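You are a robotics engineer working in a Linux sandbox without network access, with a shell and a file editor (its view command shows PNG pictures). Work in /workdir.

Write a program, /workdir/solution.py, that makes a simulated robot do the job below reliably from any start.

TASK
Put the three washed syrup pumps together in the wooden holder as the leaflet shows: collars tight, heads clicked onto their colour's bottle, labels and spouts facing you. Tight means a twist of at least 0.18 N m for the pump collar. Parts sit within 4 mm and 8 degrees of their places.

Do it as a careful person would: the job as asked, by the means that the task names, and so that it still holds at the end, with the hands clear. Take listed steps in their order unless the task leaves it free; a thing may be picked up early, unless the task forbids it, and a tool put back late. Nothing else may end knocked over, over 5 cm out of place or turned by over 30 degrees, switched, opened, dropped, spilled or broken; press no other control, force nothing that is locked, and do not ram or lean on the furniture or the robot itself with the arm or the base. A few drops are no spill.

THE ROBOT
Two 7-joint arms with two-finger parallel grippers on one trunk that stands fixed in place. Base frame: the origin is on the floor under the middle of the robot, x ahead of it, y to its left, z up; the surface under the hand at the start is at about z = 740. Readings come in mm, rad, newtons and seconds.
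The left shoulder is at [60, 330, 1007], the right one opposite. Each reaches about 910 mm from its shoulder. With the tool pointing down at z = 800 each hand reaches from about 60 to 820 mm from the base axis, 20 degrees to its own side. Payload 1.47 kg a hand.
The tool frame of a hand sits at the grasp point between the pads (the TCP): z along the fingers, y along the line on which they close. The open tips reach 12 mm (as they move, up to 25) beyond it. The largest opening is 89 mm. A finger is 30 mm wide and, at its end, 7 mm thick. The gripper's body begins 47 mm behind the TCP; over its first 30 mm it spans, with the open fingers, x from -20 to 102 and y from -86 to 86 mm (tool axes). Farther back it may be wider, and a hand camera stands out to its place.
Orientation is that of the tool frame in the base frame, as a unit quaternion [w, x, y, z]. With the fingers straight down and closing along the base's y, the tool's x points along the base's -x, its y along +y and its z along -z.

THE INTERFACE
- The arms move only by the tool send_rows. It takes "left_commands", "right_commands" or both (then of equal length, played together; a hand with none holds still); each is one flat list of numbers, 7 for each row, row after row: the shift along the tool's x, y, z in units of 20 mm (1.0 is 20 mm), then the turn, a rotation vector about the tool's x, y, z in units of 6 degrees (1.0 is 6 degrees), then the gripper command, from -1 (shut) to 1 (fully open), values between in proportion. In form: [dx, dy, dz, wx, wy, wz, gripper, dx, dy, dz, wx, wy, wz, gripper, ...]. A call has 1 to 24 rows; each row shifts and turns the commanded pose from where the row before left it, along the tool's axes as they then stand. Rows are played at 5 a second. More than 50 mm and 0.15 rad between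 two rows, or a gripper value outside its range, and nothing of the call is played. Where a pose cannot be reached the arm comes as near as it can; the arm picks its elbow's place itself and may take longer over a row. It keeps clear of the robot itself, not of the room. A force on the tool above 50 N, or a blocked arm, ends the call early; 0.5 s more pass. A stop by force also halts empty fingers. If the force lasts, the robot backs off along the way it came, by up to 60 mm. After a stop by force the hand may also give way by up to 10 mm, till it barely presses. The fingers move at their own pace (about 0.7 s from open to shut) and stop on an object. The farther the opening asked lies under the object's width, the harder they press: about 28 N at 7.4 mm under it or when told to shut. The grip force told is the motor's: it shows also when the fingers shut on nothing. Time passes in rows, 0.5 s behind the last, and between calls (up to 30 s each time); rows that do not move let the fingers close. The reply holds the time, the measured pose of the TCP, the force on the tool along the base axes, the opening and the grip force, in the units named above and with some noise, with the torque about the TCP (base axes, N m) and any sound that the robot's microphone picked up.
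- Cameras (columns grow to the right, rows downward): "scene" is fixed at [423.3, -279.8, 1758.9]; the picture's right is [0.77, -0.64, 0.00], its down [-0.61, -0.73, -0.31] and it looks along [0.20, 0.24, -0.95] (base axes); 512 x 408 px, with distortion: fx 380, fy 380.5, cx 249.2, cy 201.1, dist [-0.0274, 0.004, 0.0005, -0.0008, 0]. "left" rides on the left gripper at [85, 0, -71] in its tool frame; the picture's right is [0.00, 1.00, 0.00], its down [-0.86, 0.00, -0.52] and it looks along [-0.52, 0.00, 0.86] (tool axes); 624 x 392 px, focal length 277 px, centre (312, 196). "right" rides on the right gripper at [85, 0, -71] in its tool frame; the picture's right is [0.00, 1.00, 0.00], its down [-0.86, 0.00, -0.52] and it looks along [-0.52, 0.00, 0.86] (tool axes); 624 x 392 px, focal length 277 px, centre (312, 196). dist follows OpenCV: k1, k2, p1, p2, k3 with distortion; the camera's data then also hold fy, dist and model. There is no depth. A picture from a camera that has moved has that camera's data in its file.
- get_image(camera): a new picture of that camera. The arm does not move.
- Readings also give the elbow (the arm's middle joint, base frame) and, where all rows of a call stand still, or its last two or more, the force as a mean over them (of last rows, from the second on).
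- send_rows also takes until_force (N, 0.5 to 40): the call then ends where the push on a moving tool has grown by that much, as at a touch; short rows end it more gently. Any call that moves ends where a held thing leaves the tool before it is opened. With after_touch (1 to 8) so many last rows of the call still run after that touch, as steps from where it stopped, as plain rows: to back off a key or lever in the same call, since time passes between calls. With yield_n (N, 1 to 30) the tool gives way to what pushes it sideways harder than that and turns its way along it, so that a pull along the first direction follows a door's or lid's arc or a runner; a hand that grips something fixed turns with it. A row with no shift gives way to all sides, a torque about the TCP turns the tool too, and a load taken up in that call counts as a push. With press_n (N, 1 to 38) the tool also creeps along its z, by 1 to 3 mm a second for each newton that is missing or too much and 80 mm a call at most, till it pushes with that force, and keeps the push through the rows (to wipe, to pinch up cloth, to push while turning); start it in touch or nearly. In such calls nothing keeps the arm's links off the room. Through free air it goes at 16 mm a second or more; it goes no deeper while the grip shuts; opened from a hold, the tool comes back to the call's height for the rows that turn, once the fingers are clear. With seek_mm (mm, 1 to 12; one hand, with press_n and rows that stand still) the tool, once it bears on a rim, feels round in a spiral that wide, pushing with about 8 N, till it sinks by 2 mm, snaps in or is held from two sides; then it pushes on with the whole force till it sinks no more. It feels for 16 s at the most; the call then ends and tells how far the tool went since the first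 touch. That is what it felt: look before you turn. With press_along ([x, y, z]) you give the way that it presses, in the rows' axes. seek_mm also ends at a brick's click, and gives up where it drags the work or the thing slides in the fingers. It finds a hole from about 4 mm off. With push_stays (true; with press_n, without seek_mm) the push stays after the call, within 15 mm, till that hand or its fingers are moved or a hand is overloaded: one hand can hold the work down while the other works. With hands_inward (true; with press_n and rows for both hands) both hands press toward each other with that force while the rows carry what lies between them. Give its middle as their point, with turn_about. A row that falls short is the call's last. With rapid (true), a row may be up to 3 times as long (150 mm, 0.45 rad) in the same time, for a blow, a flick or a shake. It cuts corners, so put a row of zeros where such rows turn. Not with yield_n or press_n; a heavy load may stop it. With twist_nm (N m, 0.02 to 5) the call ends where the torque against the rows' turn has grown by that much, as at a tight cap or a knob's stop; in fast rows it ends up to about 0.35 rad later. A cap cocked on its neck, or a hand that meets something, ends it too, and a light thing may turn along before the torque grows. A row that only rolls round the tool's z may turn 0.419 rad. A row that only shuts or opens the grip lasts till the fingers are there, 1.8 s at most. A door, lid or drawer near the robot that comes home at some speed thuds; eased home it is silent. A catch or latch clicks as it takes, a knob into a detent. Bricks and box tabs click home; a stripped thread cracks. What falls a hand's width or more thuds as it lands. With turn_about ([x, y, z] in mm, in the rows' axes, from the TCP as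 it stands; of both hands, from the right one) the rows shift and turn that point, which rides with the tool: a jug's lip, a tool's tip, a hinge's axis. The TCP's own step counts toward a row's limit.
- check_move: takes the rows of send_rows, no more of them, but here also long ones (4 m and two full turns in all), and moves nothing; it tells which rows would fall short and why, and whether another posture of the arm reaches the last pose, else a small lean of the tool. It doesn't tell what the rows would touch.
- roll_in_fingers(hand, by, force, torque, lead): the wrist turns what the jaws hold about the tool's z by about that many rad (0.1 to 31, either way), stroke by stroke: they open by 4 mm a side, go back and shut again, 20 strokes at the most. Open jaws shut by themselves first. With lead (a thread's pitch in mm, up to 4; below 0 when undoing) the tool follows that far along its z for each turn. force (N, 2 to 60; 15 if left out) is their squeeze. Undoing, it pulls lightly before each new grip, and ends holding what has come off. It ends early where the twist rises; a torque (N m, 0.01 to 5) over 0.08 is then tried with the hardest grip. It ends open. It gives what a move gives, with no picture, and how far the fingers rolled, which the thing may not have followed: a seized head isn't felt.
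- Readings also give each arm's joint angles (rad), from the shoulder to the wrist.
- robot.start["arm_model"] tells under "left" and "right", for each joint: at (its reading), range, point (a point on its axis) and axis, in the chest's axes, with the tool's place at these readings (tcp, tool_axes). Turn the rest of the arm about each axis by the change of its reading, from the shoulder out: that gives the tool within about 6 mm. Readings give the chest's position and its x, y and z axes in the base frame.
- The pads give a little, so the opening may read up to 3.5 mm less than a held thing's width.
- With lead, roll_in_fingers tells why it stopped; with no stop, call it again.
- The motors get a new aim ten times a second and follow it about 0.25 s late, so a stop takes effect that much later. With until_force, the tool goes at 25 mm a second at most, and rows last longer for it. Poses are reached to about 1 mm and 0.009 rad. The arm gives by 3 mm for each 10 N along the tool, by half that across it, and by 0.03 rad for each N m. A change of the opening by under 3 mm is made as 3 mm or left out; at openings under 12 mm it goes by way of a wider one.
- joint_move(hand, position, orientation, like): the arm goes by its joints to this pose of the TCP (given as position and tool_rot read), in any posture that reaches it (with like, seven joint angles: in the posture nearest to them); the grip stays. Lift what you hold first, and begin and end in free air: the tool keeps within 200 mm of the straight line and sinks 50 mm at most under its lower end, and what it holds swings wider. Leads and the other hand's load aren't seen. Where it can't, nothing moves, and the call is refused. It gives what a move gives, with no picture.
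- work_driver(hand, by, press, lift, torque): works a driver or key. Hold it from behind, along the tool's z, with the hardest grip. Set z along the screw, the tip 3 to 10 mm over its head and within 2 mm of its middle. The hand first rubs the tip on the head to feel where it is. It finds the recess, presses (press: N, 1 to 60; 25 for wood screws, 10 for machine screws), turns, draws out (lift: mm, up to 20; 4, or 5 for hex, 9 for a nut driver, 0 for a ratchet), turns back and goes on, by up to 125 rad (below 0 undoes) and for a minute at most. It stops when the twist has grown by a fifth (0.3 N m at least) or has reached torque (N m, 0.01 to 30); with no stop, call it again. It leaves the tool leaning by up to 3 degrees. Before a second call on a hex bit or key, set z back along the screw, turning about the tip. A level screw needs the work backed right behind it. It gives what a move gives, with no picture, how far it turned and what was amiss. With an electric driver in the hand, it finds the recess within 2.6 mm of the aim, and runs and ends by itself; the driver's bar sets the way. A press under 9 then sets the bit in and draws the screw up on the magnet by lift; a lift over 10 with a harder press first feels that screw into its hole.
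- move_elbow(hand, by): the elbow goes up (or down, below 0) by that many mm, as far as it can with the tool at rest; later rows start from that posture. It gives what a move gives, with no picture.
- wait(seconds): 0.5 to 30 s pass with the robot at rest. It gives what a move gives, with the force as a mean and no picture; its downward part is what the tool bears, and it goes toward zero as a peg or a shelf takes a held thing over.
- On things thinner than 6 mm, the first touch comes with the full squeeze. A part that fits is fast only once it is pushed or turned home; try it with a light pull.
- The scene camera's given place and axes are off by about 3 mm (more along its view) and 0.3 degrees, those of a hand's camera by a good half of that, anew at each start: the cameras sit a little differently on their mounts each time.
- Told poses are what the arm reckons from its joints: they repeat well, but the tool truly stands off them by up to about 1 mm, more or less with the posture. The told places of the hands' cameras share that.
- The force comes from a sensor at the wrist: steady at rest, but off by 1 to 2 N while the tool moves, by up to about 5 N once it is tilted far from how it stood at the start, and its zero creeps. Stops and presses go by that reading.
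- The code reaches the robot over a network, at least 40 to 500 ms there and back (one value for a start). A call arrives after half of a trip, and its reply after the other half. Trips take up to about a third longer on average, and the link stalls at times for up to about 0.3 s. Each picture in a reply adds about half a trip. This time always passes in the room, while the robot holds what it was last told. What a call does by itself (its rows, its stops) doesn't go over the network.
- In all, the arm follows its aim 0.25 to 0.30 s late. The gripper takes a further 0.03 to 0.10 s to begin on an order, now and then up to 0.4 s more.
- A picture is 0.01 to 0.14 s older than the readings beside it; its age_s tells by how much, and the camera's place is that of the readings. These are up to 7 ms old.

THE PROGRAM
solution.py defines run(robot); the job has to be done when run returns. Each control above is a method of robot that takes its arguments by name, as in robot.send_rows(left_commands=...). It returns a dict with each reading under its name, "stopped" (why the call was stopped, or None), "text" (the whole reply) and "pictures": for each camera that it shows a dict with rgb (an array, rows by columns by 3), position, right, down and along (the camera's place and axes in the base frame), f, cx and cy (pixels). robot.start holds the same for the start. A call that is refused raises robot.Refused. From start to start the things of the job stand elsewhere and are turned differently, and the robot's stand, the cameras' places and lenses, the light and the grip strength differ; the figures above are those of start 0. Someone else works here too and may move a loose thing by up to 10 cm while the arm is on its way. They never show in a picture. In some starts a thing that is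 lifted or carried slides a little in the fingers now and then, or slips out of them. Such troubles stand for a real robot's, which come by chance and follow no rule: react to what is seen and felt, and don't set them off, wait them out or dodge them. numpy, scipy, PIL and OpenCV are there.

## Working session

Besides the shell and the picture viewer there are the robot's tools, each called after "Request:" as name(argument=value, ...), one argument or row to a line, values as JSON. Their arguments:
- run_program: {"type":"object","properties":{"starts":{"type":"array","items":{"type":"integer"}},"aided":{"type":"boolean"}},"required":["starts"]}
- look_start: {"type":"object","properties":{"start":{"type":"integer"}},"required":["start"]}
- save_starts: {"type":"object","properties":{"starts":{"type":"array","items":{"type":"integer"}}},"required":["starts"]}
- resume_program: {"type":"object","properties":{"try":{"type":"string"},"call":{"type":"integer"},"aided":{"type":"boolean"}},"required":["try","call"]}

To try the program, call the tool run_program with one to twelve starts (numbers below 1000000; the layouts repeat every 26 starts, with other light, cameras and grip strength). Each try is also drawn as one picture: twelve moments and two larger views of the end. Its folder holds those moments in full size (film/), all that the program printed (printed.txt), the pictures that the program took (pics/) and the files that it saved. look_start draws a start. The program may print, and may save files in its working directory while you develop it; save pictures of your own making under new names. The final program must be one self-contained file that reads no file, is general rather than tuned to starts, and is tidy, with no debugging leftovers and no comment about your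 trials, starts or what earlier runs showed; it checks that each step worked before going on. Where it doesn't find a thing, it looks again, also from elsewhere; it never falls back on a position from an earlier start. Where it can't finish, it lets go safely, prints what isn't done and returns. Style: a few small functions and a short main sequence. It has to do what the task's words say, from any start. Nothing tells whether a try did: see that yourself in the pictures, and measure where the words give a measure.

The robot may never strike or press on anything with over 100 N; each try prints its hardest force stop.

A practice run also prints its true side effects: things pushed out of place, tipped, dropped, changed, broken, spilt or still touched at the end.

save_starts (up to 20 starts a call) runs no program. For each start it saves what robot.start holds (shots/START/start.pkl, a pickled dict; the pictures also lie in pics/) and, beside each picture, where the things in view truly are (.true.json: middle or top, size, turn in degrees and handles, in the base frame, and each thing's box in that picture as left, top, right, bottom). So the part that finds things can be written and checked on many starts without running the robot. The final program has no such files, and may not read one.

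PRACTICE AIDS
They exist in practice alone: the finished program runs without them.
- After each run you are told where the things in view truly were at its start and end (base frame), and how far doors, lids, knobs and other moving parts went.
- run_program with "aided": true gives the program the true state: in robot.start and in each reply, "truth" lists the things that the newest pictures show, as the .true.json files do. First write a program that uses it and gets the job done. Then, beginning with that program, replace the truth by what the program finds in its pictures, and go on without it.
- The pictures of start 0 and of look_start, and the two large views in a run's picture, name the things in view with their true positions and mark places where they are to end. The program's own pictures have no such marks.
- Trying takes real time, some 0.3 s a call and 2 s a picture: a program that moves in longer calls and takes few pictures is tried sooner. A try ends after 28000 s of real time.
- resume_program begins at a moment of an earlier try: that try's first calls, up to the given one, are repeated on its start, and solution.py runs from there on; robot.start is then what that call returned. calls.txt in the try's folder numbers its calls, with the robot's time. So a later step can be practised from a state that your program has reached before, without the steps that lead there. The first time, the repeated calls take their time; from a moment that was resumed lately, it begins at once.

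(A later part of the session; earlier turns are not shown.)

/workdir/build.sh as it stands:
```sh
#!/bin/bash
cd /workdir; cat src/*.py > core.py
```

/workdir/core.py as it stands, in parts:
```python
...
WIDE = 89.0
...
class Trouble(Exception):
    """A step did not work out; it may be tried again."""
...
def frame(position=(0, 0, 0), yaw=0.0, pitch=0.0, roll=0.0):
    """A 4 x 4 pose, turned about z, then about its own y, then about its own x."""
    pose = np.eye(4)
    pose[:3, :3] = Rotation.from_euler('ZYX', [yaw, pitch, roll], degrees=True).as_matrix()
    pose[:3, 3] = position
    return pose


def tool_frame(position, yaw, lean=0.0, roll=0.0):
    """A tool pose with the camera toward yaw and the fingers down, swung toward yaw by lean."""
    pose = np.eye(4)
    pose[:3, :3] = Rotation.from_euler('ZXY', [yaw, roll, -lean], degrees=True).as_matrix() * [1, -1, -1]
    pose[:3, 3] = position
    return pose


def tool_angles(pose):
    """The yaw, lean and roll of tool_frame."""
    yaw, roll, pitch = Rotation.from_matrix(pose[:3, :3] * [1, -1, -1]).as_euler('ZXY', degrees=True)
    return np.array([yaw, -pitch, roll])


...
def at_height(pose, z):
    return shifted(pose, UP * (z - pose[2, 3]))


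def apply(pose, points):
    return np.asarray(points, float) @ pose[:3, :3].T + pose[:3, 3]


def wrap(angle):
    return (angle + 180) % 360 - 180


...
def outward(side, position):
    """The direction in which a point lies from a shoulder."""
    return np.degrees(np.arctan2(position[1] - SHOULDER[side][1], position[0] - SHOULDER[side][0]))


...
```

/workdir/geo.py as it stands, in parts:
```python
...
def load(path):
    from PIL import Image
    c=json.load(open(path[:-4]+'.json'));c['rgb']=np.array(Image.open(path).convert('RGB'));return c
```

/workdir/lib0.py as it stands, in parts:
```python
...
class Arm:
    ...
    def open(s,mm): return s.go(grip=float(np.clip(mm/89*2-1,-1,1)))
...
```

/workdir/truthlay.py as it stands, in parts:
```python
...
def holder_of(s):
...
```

```bash
cd /workdir; cat truthlay.py t_plan.py geo.py lib0.py solution.py; cat holders.json; ls runs shots
```

```text
import json,numpy as np,cv2,os
from core import Thing,frame,apply
import geo
def to_thing(t):
    n=t['name'];c=np.array(t['centre'],float);z0=t['foot_top_z'][0]
    kind={'peg board':'board','drying stand':'stand','piston holder':'rack'}.get(n,n.split()[-1])
    col={'vanilla':'yellow','cherry':'red','mint':'green','yellow':'yellow','red':'red','green':'green'}.get(n.split()[0])
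    if kind in('board','stand','rack'): return Thing(kind,frame([c[0],c[1],740],t['yaw']))
    if kind not in('bottle','barrel','piston','collar','head'): return None
    P=frame(c,t['yaw']-90,0,180 if t['tilt']>170 else 0)
    if kind=='head' and 2<t['tilt']<10: P=frame(c,t['yaw']-90,-t['tilt'])
    P[:3,3]=apply(P,(-18 if kind=='head' else 0,0,-t['size'][2]/2))
    th=Thing(kind,P,col);th.tilt=t['tilt'];return th
def holder_of(s):
    if os.path.exists('/workdir/holders.json'): return json.load(open('/workdir/holders.json'))[str(s%26)]
    best={}
    for cam in ('scene','right','left'):
        c=geo.load(f'/workdir/shots/{s}/pics/000_{cam}.png')
        for x in (450,500,550,600,650):
            for y in range(-400,101,50):
                X,Y=np.meshgrid(np.arange(-50,51,2.),np.arange(-150,151,2.),indexing='ij')
                im=geo.warp(c,np.stack([X+x,Y+y,0*X+774],-1)).astype(float)
                m=(abs(X)<38)&(abs(Y)<134)&~((abs(X)<26)&(abs((Y+45)%90-45)<26))
                f=(im[...,0]-im[...,2]>40)&(im[...,1]>0.6*im[...,0])
                best[x,y]=best.get((x,y),0)+f[m].mean()-f[~m].mean()
    return max(best,key=best.get)
def layout(s):
    s%=26;T=[]
    for d in [s]+[k for k in range(s+26,400,26) if os.path.exists(f'/workdir/shots/{k}')]:
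        for cam in ('scene','right','left'):
            for t in json.load(open(f'/workdir/shots/{d}/pics/000_{cam}.true.json'))['things']:
                th=to_thing(t)
                if th and not any(o.kind==th.kind and np.linalg.norm(o.pose[:2,3]-th.pose[:2,3])<10 for o in T): T.append(th)
    for k,sub in (('stand','barrel'),('rack','piston')):
        if not any(t.kind==k for t in T):
            P=np.array([t.pose[:2,3] for t in T if t.kind==sub]);d=P[0]-P[-1]
            T.append(Thing(k,frame([*P.mean(0),740],np.degrees(np.arctan2(d[1],d[0])))))
    x,y=holder_of(s)
    T+=[Thing('holder',frame([x,y,740])),Thing('leaflet',frame([x+255,y,740]))]
    return T
if __name__=='__main__':
    H={s:holder_of(s) for s in range(26)};json.dump(H,open('holders.json','w'));print(H)
from core import *
from truthlay import layout
import time
for s in range(26):
    T=layout(s);H=[t for t in T if t.kind=='holder'][0];out=[]
    if not any(t.kind=='board' for t in T): out.append('NOBOARD')
    for kind in HEIGHT:
        for i,t in enumerate([t for t in T if t.kind==kind]):
            O=[o for o in T if o is not t]
            if tilt_of(t.pose)>90: out.append('FLIP')
            else:
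                g=grips_for(t,O,['right'],(-10,0,10,20,30) if kind in('barrel','piston') else (0,),True);tag='d'
                if not g or g[0].cost>25: g=grips_for(t,O,['left','right'],(-20,-10,0,10,20,30,40,50,60),False);tag='R'
                if not g: out.append(f'!!!{kind}{t.pose[:2,3]}')
                elif g[0].cost>22 or (tag=='R' and kind in('barrel','piston')):
                    a=tool_angles(t.pose@g[0].offset);out.append(f'{kind}:{tag}{g[0].side[0]} az{a[0]:.0f} l{a[1]:.0f} w{g[0].width} c{g[0].cost:.0f}')
                else: out.append(tag)
            t.pose=shifted(at_height(H.pose,SEAT[kind]),(0,90-90*i,0))@frame(yaw=180)
    print(s,' '.join(out))
import numpy as np,cv2,pickle,json
def project(c,P):
    P=np.asarray(P,float)-np.array(c['position'])
    z=P@np.array(c['along']);x=P@np.array(c['right'])/z;y=P@np.array(c['down'])/z
    if c.get('dist') is not None:
        k1,k2,p1,p2,k3=c['dist'];r=x*x+y*y;g=1+k1*r+k2*r*r+k3*r**3
        x,y=x*g+2*p1*x*y+p2*(r+2*x*x),y*g+p1*(r+2*y*y)+2*p2*x*y
    return np.stack([c['cx']+c['f']*x,c['cy']+c.get('fy',c['f'])*y],-1)
def warp(c,P):
    uv=project(c,P).astype(np.float32)-0.5
    return cv2.remap(np.ascontiguousarray(c['rgb']),uv[...,0],uv[...,1],cv2.INTER_CUBIC)
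def top(c,z,x0,x1,y0,y1,res=1):
    X,Y=np.meshgrid(np.arange(x1,x0,-res),np.arange(y1,y0,-res),indexing='ij')
    return warp(c,np.stack([X,Y,np.full_like(X,z)],-1))
def load(path):
    from PIL import Image
    c=json.load(open(path[:-4]+'.json'));c['rgb']=np.array(Image.open(path).convert('RGB'));return c
import numpy as np
from scipy.spatial.transform import Rotation as Rot
DOWN=np.diag([-1.,1.,-1.])
def rot(axis,deg): return Rot.from_rotvec(np.radians(deg)*np.array({'x':[1,0,0],'y':[0,1,0],'z':[0,0,1]}[axis],float)).as_matrix()
def ori(az,tilt=0):
    """camera stands toward azimuth az; fingers lean toward az by tilt"""
    return rot('z',az)@rot('y',-tilt)@np.diag([1.,-1,-1])
def q2R(q): return Rot.from_quat([q[1],q[2],q[3],q[0]]).as_matrix()
def R2q(R):
    x,y,z,w=Rot.from_matrix(R).as_quat(); return [float(w),float(x),float(y),float(z)]
class Arm:
    def __init__(s,robot,side):
        s.r=robot;s.side=side;s.last=robot.start;s.grip=1.0
        s.sync()
    def sync(s):
        s.p=np.array(s.last[s.side+'_position'],float);s.R=q2R(s.last[s.side+'_tool_rot'])
    def get(s,k): return s.last[s.side+'_'+k]
    def say(s,tag=''):
        e=np.degrees(Rot.from_matrix(q2R(s.get('tool_rot'))@s.R.T).as_rotvec()).round(2)
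        extra=[l for l in s.last['text'].split('\n') if not l.startswith(('left_','right_','chest','clock','left joints','right joints'))]
        print(tag,s.last['clock'],s.get('position'),'err',(np.array(s.get('position'))-s.p).round(1),e,'F',s.get('wrist_force'),'T',s.get('torque'),'open',s.get('opening'),s.get('gripper_force'),*[e[:150] for e in extra])
    def rows(s,p,R,grip=None,step=40,ang=0.14):
        g=s.grip if grip is None else grip
        rv=Rot.from_matrix(s.R.T@R).as_rotvec()
        if np.hypot(*rv[:2])<1e-6 and np.linalg.norm(p-s.p)<1e-6 and ang==0.14: ang=0.4
        n=max(1,int(np.ceil(max(np.linalg.norm(p-s.p)/step,np.linalg.norm(rv)/ang))))
        out=[];Rk=s.R.copy()
        for k in range(n):
            d=Rk.T@(p-s.p)/n
            out.append([*(d/20),*(rv/n/np.radians(6)),g])
            Rk=Rk@Rot.from_rotvec(rv/n).as_matrix()
        return out
    def go(s,p=None,R=None,grip=None,step=40,ang=0.14,hold=0,**kw):
        p=s.p if p is None else np.array(p,float);R=s.R if R is None else R
        rows=s.rows(p,R,grip,step,ang)
        if grip is not None: s.grip=grip
        rows+=[[0]*6+[s.grip]]*hold
        for i in range(0,len(rows),24):
            s.last=s.r.send_rows(**{s.side+'_commands':[float(v) for r in rows[i:i+24] for v in r]},**kw)
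            if s.last['stopped']: break
        if s.last['stopped'] or kw: s.sync()
        else:
            s.p,s.R=p,R
            if np.linalg.norm(np.array(s.get('position'))-p)>4 and np.linalg.norm(s.get('wrist_force'))<3: s.say('SHORT');print(s.last['text'][-400:]);s.sync()
        return s.last
    def jm(s,p,R,like=None):
        kw={} if like is None else {'like':[float(v) for v in like]}
        s.last=s.r.joint_move(hand=s.side,position=[float(v) for v in p],orientation=R2q(R),**kw)
        s.p,s.R=np.array(p,float),R
    def open(s,mm): return s.go(grip=float(np.clip(mm/89*2-1,-1,1)))
    def pic(s): return s.r.get_image(camera=s.side)['pictures'][s.side]
import sys,os
sys.path.insert(0,'/workdir')
from lib0 import *
def run(robot):
    a=Arm(robot,'right');l=Arm(robot,'left')
    a.jm([400,-330,950],ori(0),[0,0,0,1.8,0,1.3,0])
    R=ori(90,-59);l.jm(np.array([400,70,1080])-R@[85,0,-71],R,[0.3,0,0,1.8,0,1.3,1.5])
    a.open(50);l.pic();a.go(R=ori(90));l.pic();a.open(89);l.pic();a.open(20);l.pic()
    for o in (0,10,28,36,50,70,89):
        a.open(o);a.go(hold=1);a.say();a.pic()
    a.go(R=ori(0))
    for p,R in (([790,-330,850],ori(0)),([1000,-330,900],ori(0,55))):
        rows=a.rows(np.array(p,float),R,step=200,ang=1)
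        r=robot.check_move(right_commands=[float(v) for r in rows for v in r]);print({k:v for k,v in r.items()})
    a.go([700,-450,950],ori(-10,50));a.go([800,-500,950],ori(-12,55));a.go([980,-530,950],ori(-12,55),step=15);print(a.last['text'][-900:])
    l.go([450,250,1000],ori(0))
    robot.get_image(camera='scene')
{"0": [550, -100], "1": [550, -150], "2": [550, -200], "3": [550, -200], "4": [600, -50], "5": [550, -200], "6": [600, -50], "7": [550, -100], "8": [550, -50], "9": [550, -150], "10": [600, -200], "11": [600, -250], "12": [550, -200], "13": [550, -200], "14": [550, -100], "15": [550, -200], "16": [550, -200], "17": [600, -200], "18": [550, -200], "19": [550, -200], "20": [550, -50], "21": [550, -250], "22": [550, -200], "23": [600, -200], "24": [550, -50], "25": [550, -300]}runs:
002_start1
004_start0
006_start0
007_start0
008_start0
009_start0
010_start104
010_start130
010_start156
010_start182
010_start208
010_start26
010_start52
010_start78
011_start208
012_start0

shots:
0
1
10
100
11
12
13
14
15
16
17
18
19
2
20
21
22
23
24
25
26
3
35
37
4
48
5
51
6
7
74
8
9
```

View /workdir/start0/pics/000_scene.png

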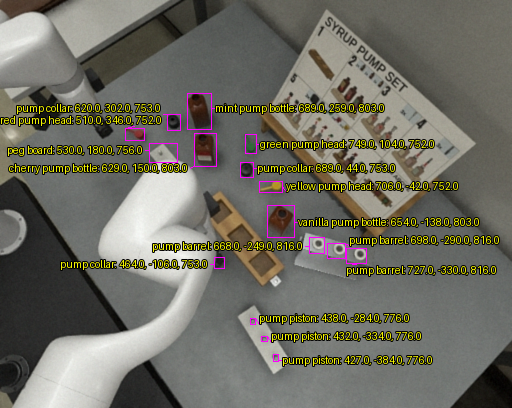

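```bash
cd /workdir; ls runs/008_start0/pics | head -80; ls runs/007_start0/pics runs/006_start0/pics runs/004_start0/pics runs/009_start0/pics; cat shots/0/pics/000_right.true.json | head -c 1500; cat shots/0/pics/000_right.json; cat montage.py
```

```text
000_left.json
000_left.png
000_right.json
000_right.png
000_scene.json
000_scene.png
016_right.json
016_right.png
017_left.json
017_left.png
021_right.json
021_right.png
022_left.json
022_left.png
026_right.json
026_right.png
027_left.json
027_left.png
039_right.json
039_right.png
040_left.json
040_left.png
044_right.json
044_right.png
045_left.json
045_left.png
049_right.json
049_right.png
050_left.json
050_left.png
062_right.json
062_right.png
063_left.json
063_left.png
067_right.json
067_right.png
068_left.json
068_left.png
072_right.json
072_right.png
073_left.json
073_left.png
086_right.json
086_right.png
087_left.json
087_left.png
091_right.json
091_right.png
092_left.json
092_left.png
095_left.json
095_left.png
097_right.json
097_right.png
098_left.json
098_left.png
runs/004_start0/pics:
000_left.json
000_left.png
000_right.json
000_right.png
000_scene.json
000_scene.png
002_right.json
002_right.png
004_right.json
004_right.png
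007_right.json
007_right.png
009_right.json
009_right.png
012_right.json
012_right.png
014_right.json
014_right.png
016_right.json
016_right.png

runs/006_start0/pics:
000_left.json
000_left.png
000_right.json
000_right.png
000_scene.json
000_scene.png
006_right.json
006_right.png
010_right.json
010_right.png
014_right.json
014_right.png
018_right.json
018_right.png
021_right.json
021_right.png
025_right.json
025_right.png
029_right.json
029_right.png
034_right.json
034_right.png
037_right.json
037_right.png
044_left.json
044_left.png
047_left.json
047_left.png
050_left.json
050_left.png
052_left.json
052_left.png
053_scene.json
053_scene.png

runs/007_start0/pics:
000_left.json
000_left.png
000_right.json
000_right.png
000_scene.json
000_scene.png
008_right.json
008_right.png
011_right.json
011_right.png
015_right.json
015_right.png
018_left.json
018_left.png
031_right.json
031_right.png
035_right.json
035_right.png
039_right.json
039_right.png
042_left.json
042_left.png
056_right.json
056_right.png
059_right.json
059_right.png
063_right.json
063_right.png
066_left.json
066_left.png
069_left.json
069_left.png
082_right.json
082_right.png
086_right.json
086_right.png
089_right.json
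089_right.png
093_left.json
093_left.png
095_left.json
095_left.png
107_right.json
107_right.png
111_right.json
111_right.png
114_right.json
114_right.png
118_left.json
118_left.png
120_left.json
120_left.png

runs/009_start0/pics:
105_left.json
105_left.png
108_left.json
108_left.png
111_left.json
111_left.png
114_right.json
114_right.png
115_left.json
115_left.png
119_right.json
119_right.png
123_right.json
123_right.png
128_right.json
128_right.png
129_left.json
129_left.png
131_right.json
131_right.png
132_left.json
132_left.png
135_left.json
135_left.png
137_left.json
137_left.png
139_left.json
139_left.png
141_left.json
141_left.png
143_left.json
143_left.png
145_left.json
145_left.png
147_left.json
147_left.png
150_left.json
150_left.png
152_left.json
152_left.png
154_left.json
154_left.png
156_left.json
156_left.png
158_left.json
158_left.png
160_left.json
160_left.png
162_left.json
162_left.png
165_left.json
165_left.png
168_right.json
168_right.png
169_left.json
169_left.png
{"time_s": 0.0, "things": [{"name": "vanilla pump bottle", "centre": [654.0, -138.0, 803.0], "size": [50.0, 50.0, 126.0], "yaw": 105.0, "tilt": 0, "foot_top_z": [740.0, 866.0], "box": [256, 214, 300, 293]}, {"name": "pump barrel", "centre": [668.0, -249.0, 816.0], "size": [27.0, 27.0, 125.0], "yaw": -54.0, "tilt": 0, "foot_top_z": [754.0, 879.0]}, {"name": "pump piston", "centre": [438.0, -284.0, 776.0], "size": [13.0, 13.0, 64.0], "yaw": -96.0, "tilt": 0, "foot_top_z": [744.0, 808.0], "box": [126, 91, 157, 109]}, {"name": "cherry pump bottle", "centre": [629.0, 150.0, 803.0], "size": [50.0, 50.0, 126.0], "yaw": -42.0, "tilt": 0, "foot_top_z": [740.0, 866.0], "box": [438, 199, 513, 280]}, {"name": "pump barrel", "centre": [698.0, -290.0, 816.0], "size": [27.0, 27.0, 125.0], "yaw": -54.0, "tilt":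 0, "foot_top_z": [754.0, 879.0]}, {"name": "pump piston", "centre": [432.0, -334.0, 776.0], "size": [13.0, 13.0, 64.0], "yaw": -96.0, "tilt": 0, "foot_top_z": [744.0, 808.0], "box": [78, 86, 114, 104]}, {"name": "mint pump bottle", "centre": [689.0, 259.0, 803.0], "size": [50.0, 50.0, 126.0], "yaw": -112.0, "tilt": 0, "foot_top_z": [740.0, 866.0], "box": [501, 231, 577, 310]}, {"name": "pump barrel", "centre": [727.0, -330.0, 816.0], "size": [27.0, 27.0, 125.0], "yaw": -54.0, "tilt": 0, "foot_top_z": [754.0, 879.0]}, {"name": "pump piston", "centre": [427.0, -384.0, 776.0], "size": [13.0, 13.0, 64.0], "yaw": -96.0, "tilt": 0, "foot_top_z": [744.0, 808.0], "box": [29, 81, 71, 99]}, {"n{"position": [369.8, -90.2, 1111.5], "right": [-0.0, 1.0, -0.0002], "down": [0.8555, 0.0001, 0.5178], "along": [0.5178, -0.0001, -0.8555], "f": 277.4, "cx": 312.0, "cy": 196.0, "age_s": 0.014}import sys
from PIL import Image
def montage(files,out,cols,scale=1.0):
    ims=[Image.open(f).convert('RGB') if isinstance(f,str) else f for f in files]
    ims=[i.resize((int(i.width*scale),int(i.height*scale)),Image.LANCZOS) for i in ims]
    w=max(i.width for i in ims);h=max(i.height for i in ims)
    M=Image.new('RGB',(w*cols,h*((len(ims)+cols-1)//cols)))
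    for k,i in enumerate(ims): M.paste(i,((k%cols)*w,(k//cols)*h))
    M.save(out)
if __name__=='__main__':
    montage(sys.argv[4:],sys.argv[1],int(sys.argv[2]),float(sys.argv[3]))
```

```bash
cd /workdir; python montage.py v/a.png 2 1.0 runs/004_start0/pics/00{2,4,7,9}_right.png runs/004_start0/pics/01{2,4}_right.png; python montage.py v/b.png 3 0.8 runs/007_start0/pics/{008,011,015,031,035,039,056,059,063,082,086,089}_right.png
```

```text
(no output)
```

View /workdir/v/a.png

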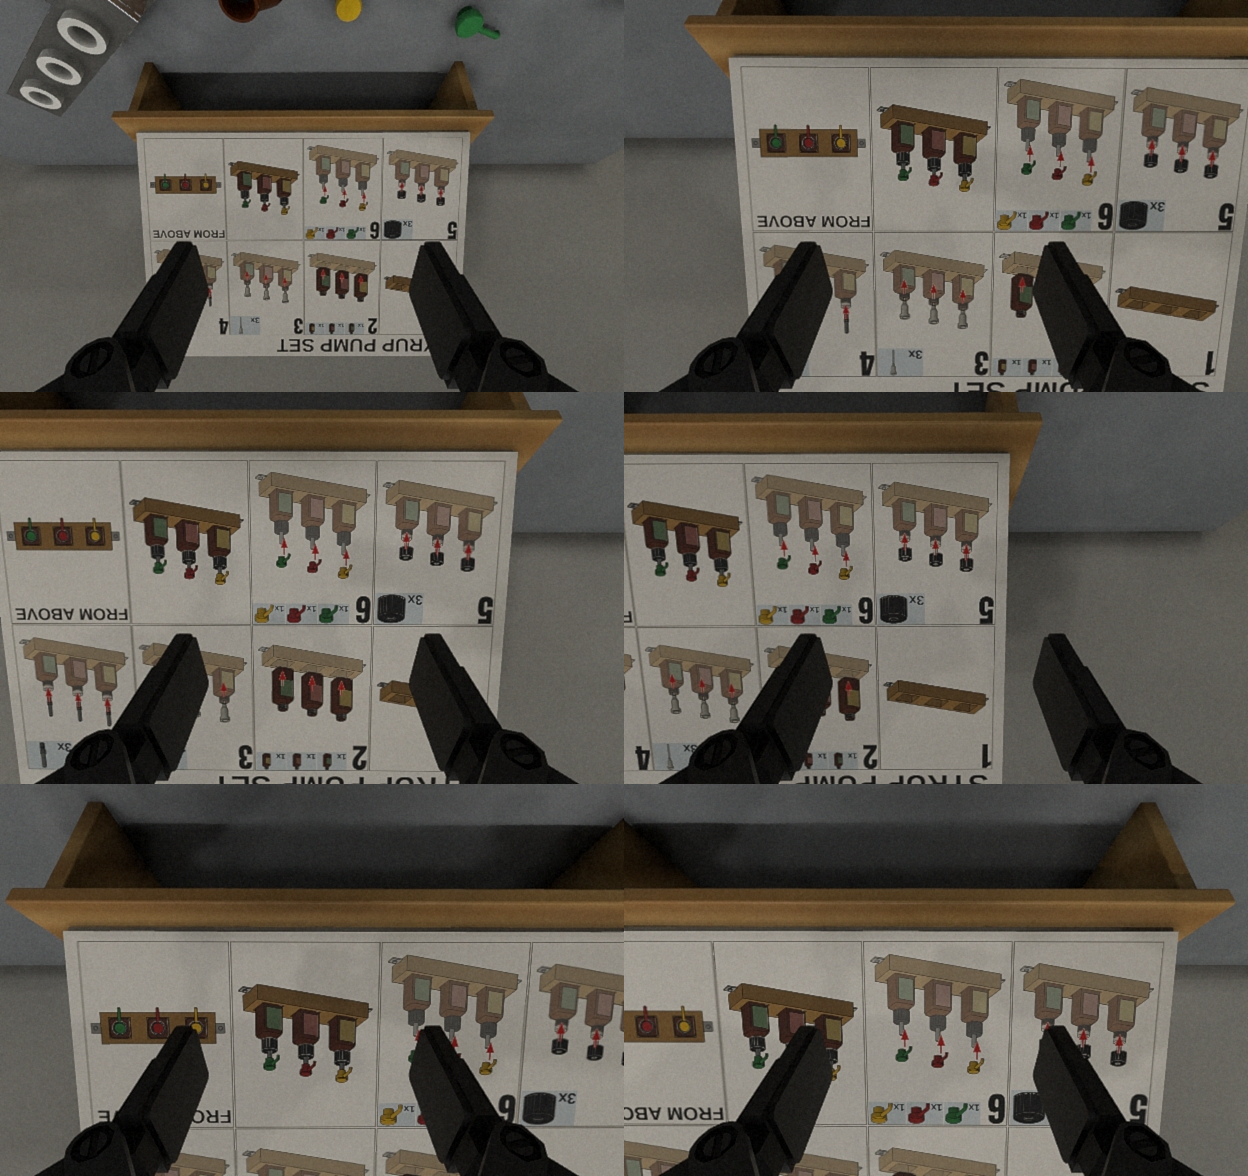

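View /workdir/v/b.png

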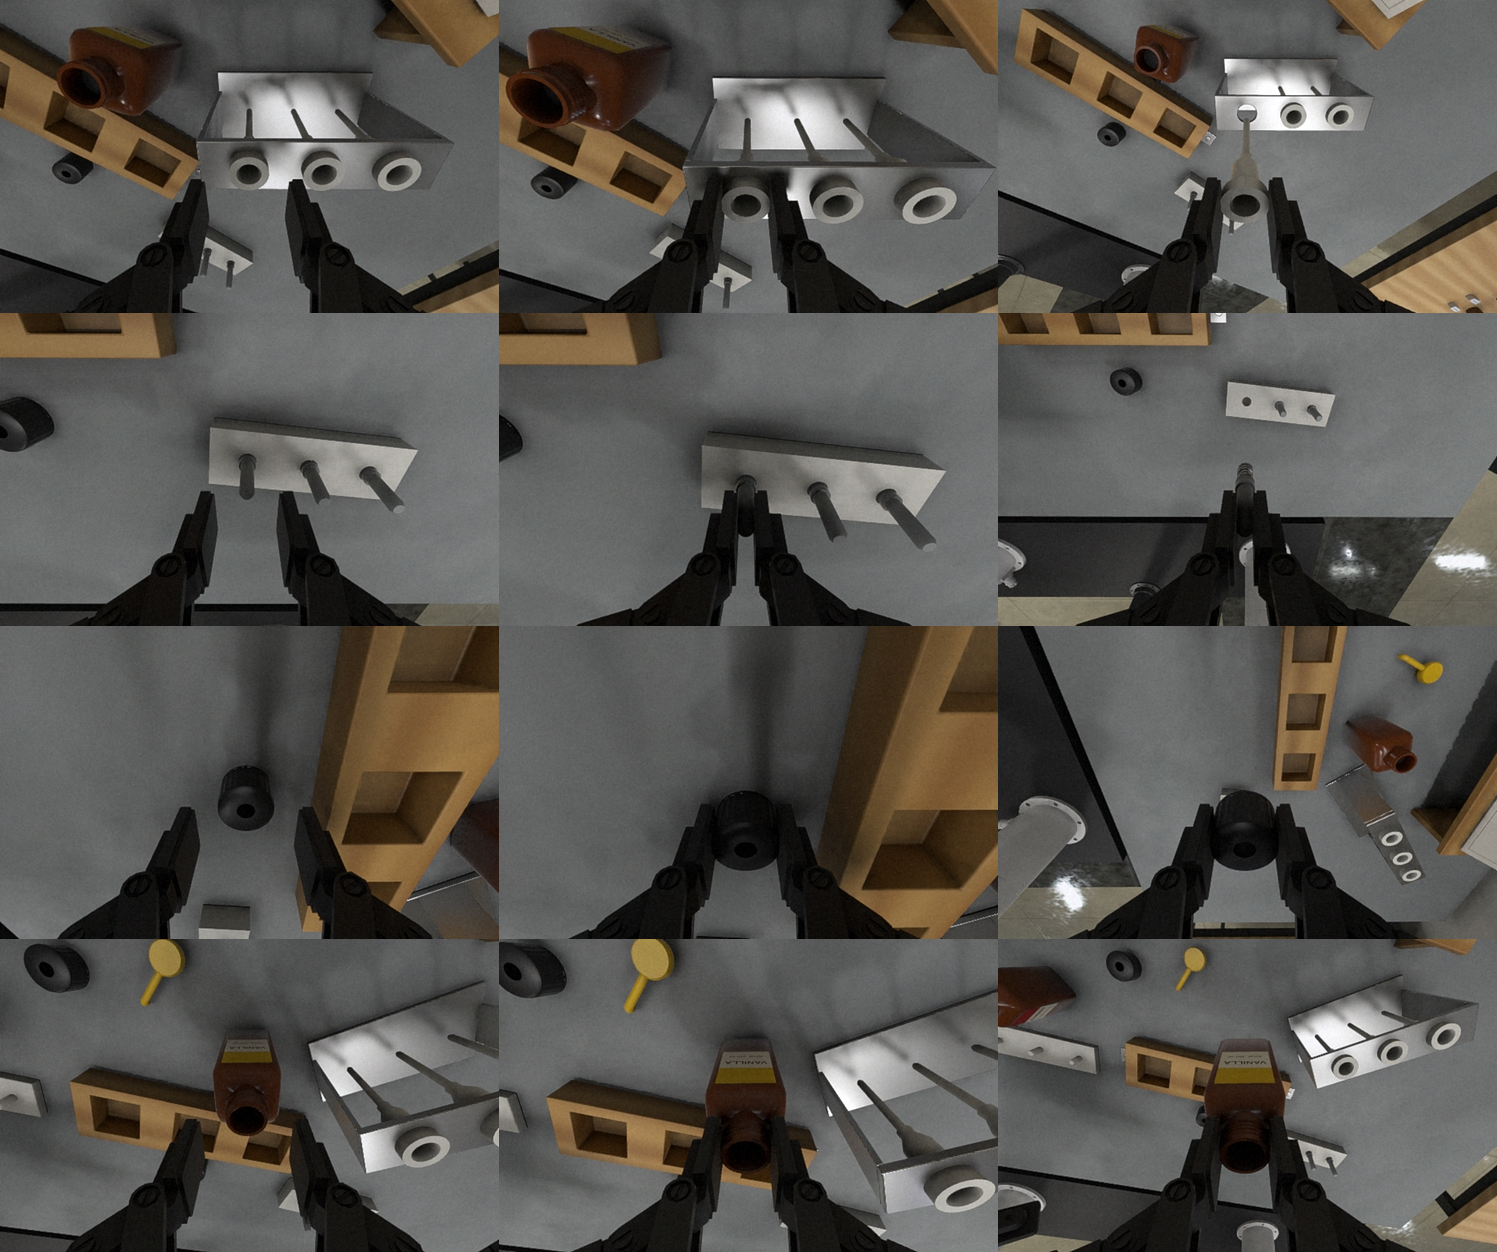

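```bash
cd /workdir; python - <<'E'
import pickle,glob,numpy as np
L=[];R=[]
for f in sorted(glob.glob('shots/*/start.pkl')):
    s=pickle.load(open(f,'rb'));L.append(s['left_position']+s['left_joint angles']);R.append(s['right_position']+s['right_joint angles'])
np.set_printoptions(precision=2,suppress=True,linewidth=150)
for A in (L,R): print(np.min(A,0),np.max(A,0))
print(s.keys(), s['right_tool_rot'], {k:v for k,v in s['pictures']['right'].items() if k!='rgb'})
E
cat > src/d_hand.py <<'E'


# ---------------------------------------------------------------- moving a hand

def line(side, start, end, step=40.0):
    """Poses from start to end, a row apart. The wrist turns the way round that keeps it off its stop."""
    ends = []
    for pose in (start, end):
        yaw, lean, roll = tool_angles(pose)
        ahead = outward(side, pose[:3, 3])
        ends.append(np.array([*pose[:3, 3], ahead + wrap(yaw - ahead), lean, roll]))
    change = ends[1] - ends[0]
    count = int(max(np.linalg.norm(change[:3]) / step, np.linalg.norm(change[3:]) / 8)) + 1
    return [tool_frame(p[:3], *p[3:]) for p in np.linspace(*ends, count + 1)[1:]]


class Hand:
    def __init__(self, robot, side):
        self.robot, self.side, self.reply = robot, side, robot.start
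        self.asked = WIDE
        self.mount_error = np.eye(4)

    def reading(self, name):
        return self.reply[f'{self.side}_{name}']

    @property
    def pose(self):
        pose = frame(self.reading('position'))
        pose[:3, :3] = Rotation.from_quat(np.roll(self.reading('tool_rot'), -1)).as_matrix()
        return pose

    def play(self, poses, **options):
        """Goes through the poses, and tells whether it got to the last without being stopped."""
        steps = [np.linalg.inv(a) @ b for a, b in zip([self.pose] + poses, poses)]
        rows = [[*s[:3, 3] / 20, *Rotation.from_matrix(s[:3, :3]).as_rotvec(degrees=True) / 6, 2 * self.asked / WIDE - 1]
                for s in steps]
        for first in range(0, len(rows), 24):
            commands = {f'{self.side}_commands': np.ravel(rows[first:first + 24]).tolist()}
            self.reply = self.robot.send_rows(**commands, **options)
            if self.reply['stopped']:
                return False
        return True

    def move(self, *poses, within=3.0):
        """Goes through free air, and corrects the last pose till it is within so many mm."""
        stops = [self.pose, *poses]
        path = [pose for start, end in zip(stops, poses) for pose in line(self.side, start, end)]
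        for _ in range(4):
            if not self.play(path + [poses[-1]]):
                raise Trouble(f'the {self.side} hand was stopped: {self.reply["stopped"]}')
            miss = np.linalg.norm(apply(self.pose, (0, 0, 40)) - apply(poses[-1], (0, 0, 40)))
            if miss < within:
                return
            path = line(self.side, self.pose, poses[-1])
        if miss > 3:
            raise Trouble(f'the {self.side} hand fell short by {miss:.0f} mm')

    def feel(self, pose, force=5.0, step=4.0):
        """Goes slowly to a pose or to a touch, and tells how many mm it stayed short."""
        self.play(line(self.side, self.pose, pose, step), until_force=force)
        return np.linalg.norm(self.pose[:3, 3] - pose[:3, 3])

    def open_to(self, opening):
        self.asked = opening
        self.play([self.pose])

    def take_posture(self, pose):
        quaternion = np.roll(Rotation.from_matrix(pose[:3, :3]).as_quat(), 1)
        self.reply = self.robot.joint_move(hand=self.side, position=pose[:3, 3].tolist(), orientation=quaternion.tolist(),
                                           like=[0, 0, 0, 1.8, 0, 1.3, 0])
E
./build.sh
cat > solution.py <<'E'
import sys,os,json
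sys.path.insert(0,'/workdir')
from core import *
import truthlay
def run(robot):
    s=int(os.getcwd().split('start')[-1])
    H={k:Hand(robot,k) for k in('left','right')}
    log=open('log.txt','w')
    def say(h): print(h.side,h.reply['clock'],h.reading('position'),h.reading('joint angles'),file=log,flush=True)
    park={'left':tool_frame((300,500,1080),35),'right':tool_frame((300,-500,1080),-35)}
    for k,h in H.items():
        h.move(at_height(h.pose,1060)) if False else None
        h.take_posture(park[k]);say(h)
    for k,ys in(('left',(50,300)),('right',(-200,-450))):
        h=H[k]
        for x,y in((450,ys[1]),(720,ys[1]),(720,ys[0]),(450,ys[0])):
            h.move(tool_frame((x-36,y,1000),0,31));say(h);robot.get_image(camera=k)
        if k=='left': h.move(park[k])
    x,y=truthlay.holder_of(s)
    for yaw,z in((-100,930),(0,900),(110,930),(170,960)):
        h.move(tool_frame((x,y,z),yaw));say(h);robot.get_image(camera='right')
    h.move(park['right'])
    robot.get_image(camera='scene')
E
```

```text
[372.5   54.8  993.3   -1.48  -0.75  -1.22   1.83  -0.52   1.2   -2.79] [ 499.4   438.8  1098.4     1.66    0.11    0.95    2.26    0.36    1.56    2.85]
[ 321.1  -633.7   988.2    -1.19   -0.84   -1.54    1.6    -0.76    1.18   -2.65] [ 586.5   -16.3  1097.      1.99    0.67    1.66    2.21    0.09    1.67    2.48]
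dict_keys(['stopped', 'text', 'clock', 'left_position', 'left_tool_rot', 'left_wrist_force', 'left_torque', 'left_opening', 'left_gripper_force', 'left_joint angles', 'left_elbow', 'right_position', 'right_tool_rot', 'right_wrist_force', 'right_torque', 'right_opening', 'right_gripper_force', 'right_joint angles', 'right_elbow', 'chest position', 'chest axes', 'pictures', 'arm_model']) [0.0, 0.001, 1.0, 0.0] {'position': array([ 335.4, -194.5, 1096.5]), 'right': array([0., 1., 0.]), 'down': array([ 0.86, -0.  ,  0.52]), 'along': array([ 0.52, -0.  , -0.86]), 'f': 277.4, 'cx': 312.0, 'cy': 196.0, 'age_s': 0.017}
```

Request:
run_program(
  starts=[260,282],
)

```text
start 260: the program ran to its end; ended at 52 s after 30 calls; force stops 0; side effects: none; picture: runs/013_start260/film.png
truly, at the start (base frame, mm): vanilla pump bottle middle [654.0, -138.0, 803.0], turned 105.0 degrees; pump barrel middle [668.0, -249.0, 816.0], turned -54.0 degrees; pump piston middle [438.0, -284.0, 776.0], turned -96.0 degrees; cherry pump bottle middle [629.0, 150.0, 803.0], turned -43.0 degrees; pump barrel middle [697.0, -290.0, 816.0], turned -54.0 degrees; pump piston middle [432.0, -334.0, 776.0], turned -96.0 degrees; mint pump bottle middle [689.0, 258.0, 803.0], turned -112.0 degrees; pump barrel middle [727.0, -331.0, 816.0], turned -54.0 degrees; pump piston middle [427.0, -384.0, 776.0], turned -96.0 degrees; pump collar middle [689.0, 43.0, 753.0], turned 91.0 degrees; yellow pump head middle [706.0, -42.0, 752.0], turned -115.0 degrees; pump collar middle [464.0, -106.0, 753.0], turned 165.0 degrees; red pump head middle [510.0, 346.0, 752.0], turned -153.0 degrees; pump collar middle [620.0, 302.0, 753.0], turned -83.0 degrees; green pump head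 middle [749.0, 104.0, 752.0], turned 159.0 degrees; piston holder middle [432.0, -334.0, 752.0], turned -96.0 degrees
truly, at the end (base frame, mm): vanilla pump bottle middle [654.0, -138.0, 803.0], turned 105.0 degrees; pump barrel middle [668.0, -249.0, 816.0], turned -54.0 degrees; pump piston middle [438.0, -284.0, 776.0], turned -96.0 degrees; cherry pump bottle middle [629.0, 150.0, 803.0], turned -43.0 degrees; pump barrel middle [697.0, -290.0, 816.0], turned -54.0 degrees; pump piston middle [432.0, -334.0, 776.0], turned -96.0 degrees; mint pump bottle middle [689.0, 258.0, 803.0], turned -112.0 degrees; pump barrel middle [727.0, -331.0, 816.0], turned -54.0 degrees; pump piston middle [427.0, -384.0, 776.0], turned -96.0 degrees; pump collar middle [689.0, 43.0, 753.0], turned 91.0 degrees; yellow pump head middle [706.0, -42.0, 752.0], turned -115.0 degrees; pump collar middle [464.0, -106.0, 753.0], turned 165.0 degrees; red pump head middle [510.0, 346.0, 752.0], turned -153.0 degrees; pump collar middle [620.0, 302.0, 753.0], turned -83.0 degrees; green pump head middle [749.0, 104.0, 752.0], turned 159.0 degrees; piston holder middle [432.0, -334.0, 752.0], turned -96.0 degrees

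start 282: the program ran to its end; ended at 53 s after 31 calls; force stops 0; side effects: none; picture: runs/013_start282/film.png
truly, at the start (base frame, mm): vanilla pump bottle middle [734.0, 52.0, 803.0], turned 10.0 degrees; pump barrel middle [645.0, -364.0, 816.0], turned -66.0 degrees; pump piston middle [431.0, -397.0, 776.0], turned -62.0 degrees; cherry pump bottle middle [800.0, 183.0, 803.0], turned -81.0 degrees; pump barrel middle [665.0, -410.0, 816.0], turned -66.0 degrees; pump piston middle [455.0, -442.0, 776.0], turned -62.0 degrees; mint pump bottle middle [711.0, -63.0, 803.0], turned 15.0 degrees; pump barrel middle [685.0, -455.0, 816.0], turned -66.0 degrees; pump piston middle [478.0, -486.0, 776.0], turned -62.0 degrees; pump collar middle [650.0, -133.0, 753.0], turned -103.0 degrees; yellow pump head middle [661.0, -247.0, 752.0], turned 37.0 degrees; pump collar middle [701.0, 162.0, 753.0], turned 103.0 degrees; red pump head middle [459.0, -172.0, 752.0], turned -142.0 degrees; pump collar middle [549.0, 2.0, 753.0], turned 1.0 degrees; green pump head middle [475.0, 25.0, 764.0], turned -114.0 degrees; drying stand middle [665.0, -410.0, 805.0], turned -66.0 degrees
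truly, at the end (base frame, mm): vanilla pump bottle middle [734.0, 52.0, 803.0], turned 10.0 degrees; pump barrel middle [645.0, -364.0, 816.0], turned -66.0 degrees; pump piston middle [431.0, -397.0, 776.0], turned -62.0 degrees; cherry pump bottle middle [800.0, 183.0, 803.0], turned -81.0 degrees; pump barrel middle [665.0, -410.0, 816.0], turned -66.0 degrees; pump piston middle [455.0, -442.0, 776.0], turned -62.0 degrees; mint pump bottle middle [711.0, -63.0, 803.0], turned 15.0 degrees; pump barrel middle [685.0, -455.0, 816.0], turned -66.0 degrees; pump piston middle [478.0, -486.0, 776.0], turned -62.0 degrees; pump collar middle [650.0, -133.0, 753.0], turned -103.0 degrees; yellow pump head middle [661.0, -247.0, 752.0], turned 37.0 degrees; pump collar middle [701.0, 162.0, 753.0], turned 103.0 degrees; red pump head middle [459.0, -172.0, 752.0], turned -142.0 degrees; pump collar middle [549.0, 2.0, 753.0], turned 1.0 degrees; green pump head middle [475.0, 25.0, 764.0], turned -114.0 degrees; piston holder middle [455.0, -442.0, 752.0], turned -62.0 degrees
```

```bash
cd /workdir; cat runs/013_start282/log.txt; python montage.py v/a.png 3 0.85 $(ls runs/013_start282/pics/*.png | grep -v 000_ | grep -v scene)
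```

```text
left 3.6 [299.8, 500.1, 1079.8] [-0.532, -0.63, -0.061, 2.274, -0.033, 1.494, 0.035]
right 7.6 [299.6, -499.9, 1080.0] [-0.527, -0.634, -0.063, 2.276, -0.037, 1.494, 0.035]
left 9.9 [412.3, 299.9, 999.8] [-0.099, -0.85, 0.211, 2.824, 0.204, 0.623, -0.054]
left 12.3 [685.2, 300.8, 999.4] [-0.241, 0.18, 0.305, 1.955, -0.175, 0.476, 0.18]
left 14.9 [683.3, 49.9, 1000.4] [0.188, 0.415, 0.349, 1.599, -0.581, 0.74, 0.831]
left 17.4 [413.6, 50.8, 999.6] [0.323, -0.37, 0.447, 2.443, -0.349, 0.668, 1.009]
right 23.9 [414.5, -449.3, 999.9] [-0.199, -0.723, -0.201, 2.747, 0.108, 0.611, -0.456]
right 26.5 [684.0, -451.5, 1000.6] [-0.033, 0.211, -0.188, 1.892, 0.29, 0.527, -0.419]
right 29.1 [683.9, -200.1, 1000.6] [0.363, 0.215, -0.147, 1.894, -0.175, 0.511, 0.361]
right 31.7 [414.2, -200.5, 999.2] [0.431, -0.689, 0.002, 2.73, -0.37, 0.635, 0.681]
right 35.5 [550.8, -199.5, 931.1] [0.131, 0.159, 0.138, 1.957, -0.03, 1.025, 2.026]
right 39.2 [549.4, -199.8, 899.6] [0.01, 0.199, 0.262, 2.005, -0.061, 0.944, 0.302]
right 43.0 [549.6, -200.1, 930.1] [-0.134, 0.169, 0.414, 1.96, -0.077, 1.026, -1.6]
right 45.6 [550.1, -199.5, 960.3] [-0.201, 0.148, 0.489, 1.902, -0.077, 1.112, -2.651]
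```

View /workdir/v/a.png

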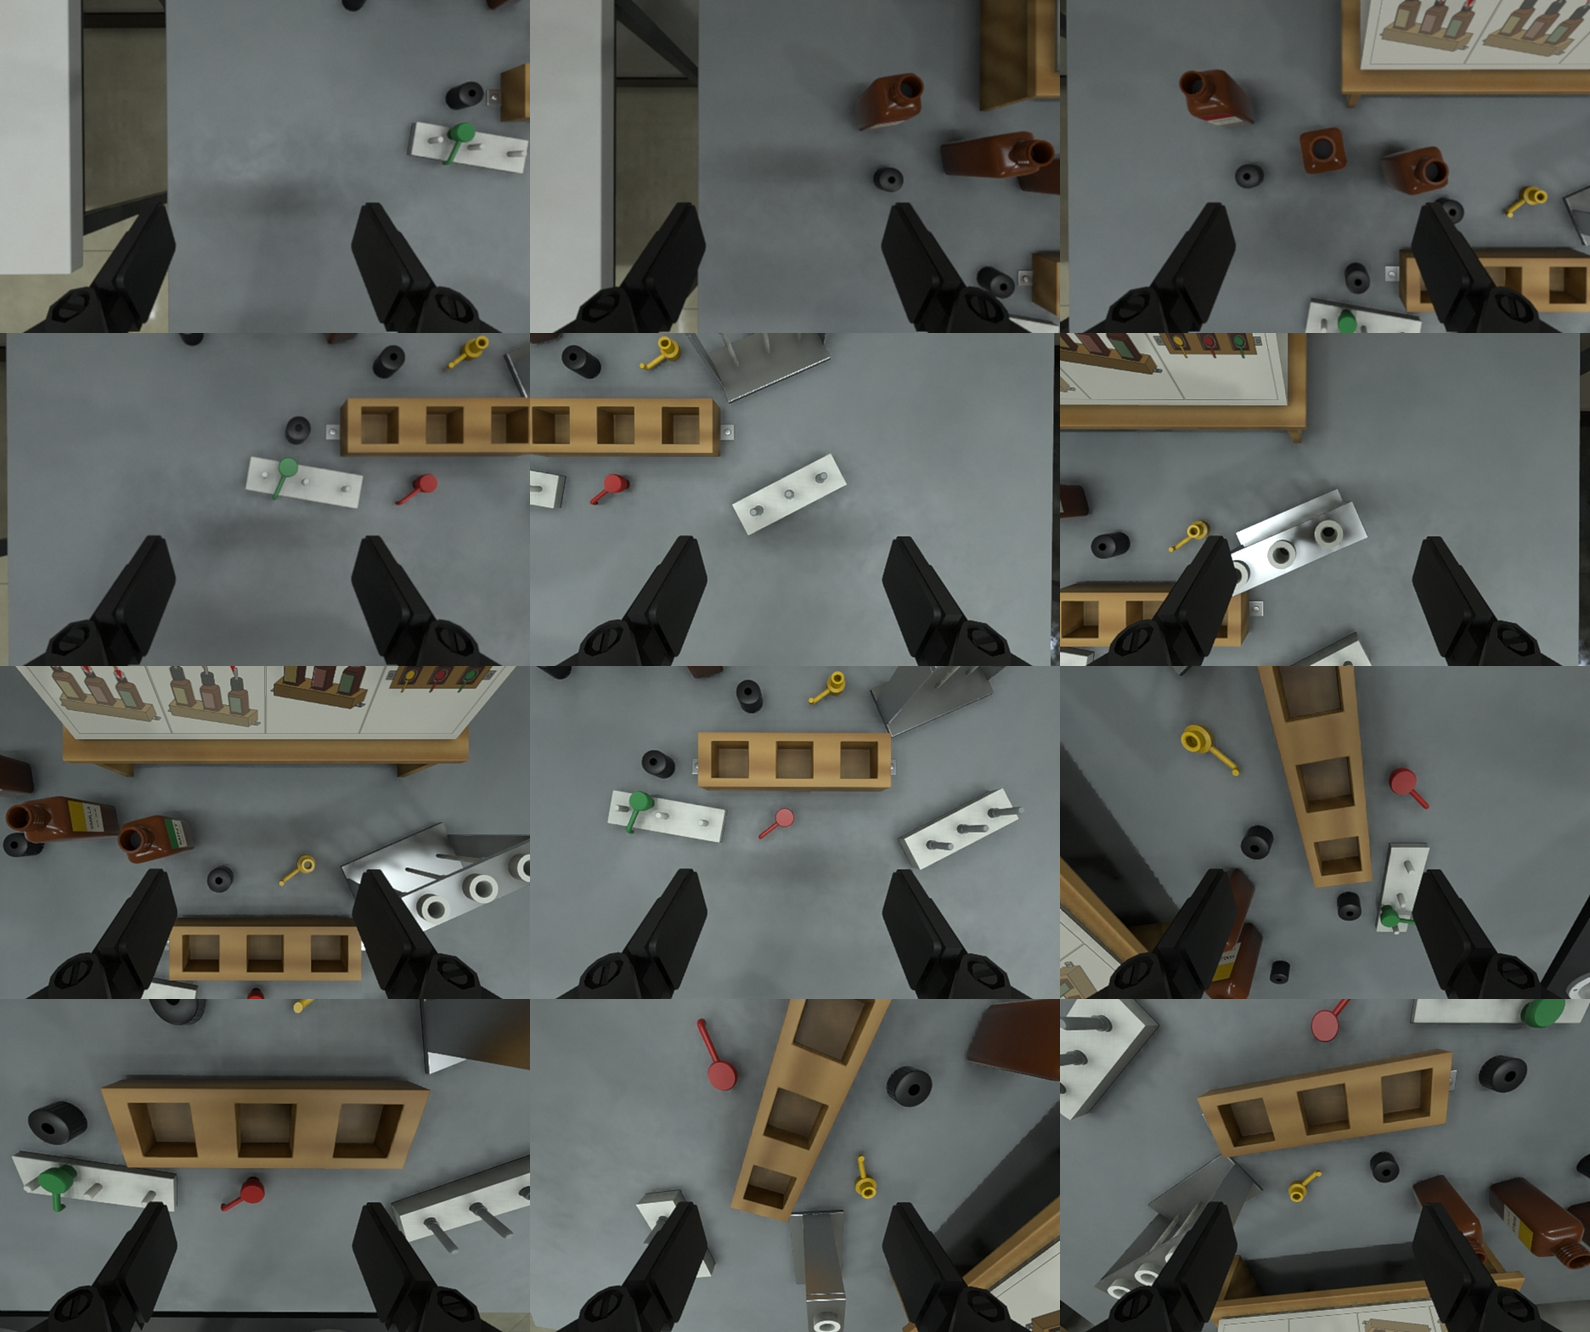

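```bash
cd /workdir; cat > solution.py <<'E'
import sys,os,json
sys.path.insert(0,'/workdir')
from core import *
import truthlay
def run(robot):
    s=int(os.getcwd().split('start')[-1])
    H={k:Hand(robot,k) for k in('left','right')}
    park={'left':tool_frame((300,500,1080),35),'right':tool_frame((300,-500,1080),-35)}
    for k,h in H.items(): h.take_posture(park[k])
    for k,pts in(('left',((400,290),(560,350),(700,290),(700,50),(560,110),(400,50))),('right',((400,-440),(560,-500),(700,-440),(700,-190),(560,-250),(400,-190)))):
        h=H[k]
        for x,y in pts:
            h.move(tool_frame((x,y,1000),0,31));robot.get_image(camera=k)
        if k=='left': h.move(park[k])
    x,y=truthlay.holder_of(s)
    for yaw,z in((-100,930),(0,910),(90,930),(170,930)):
        h.move(tool_frame((x,y,z),yaw));robot.get_image(camera='right')
E
```

```text
(no output)
```

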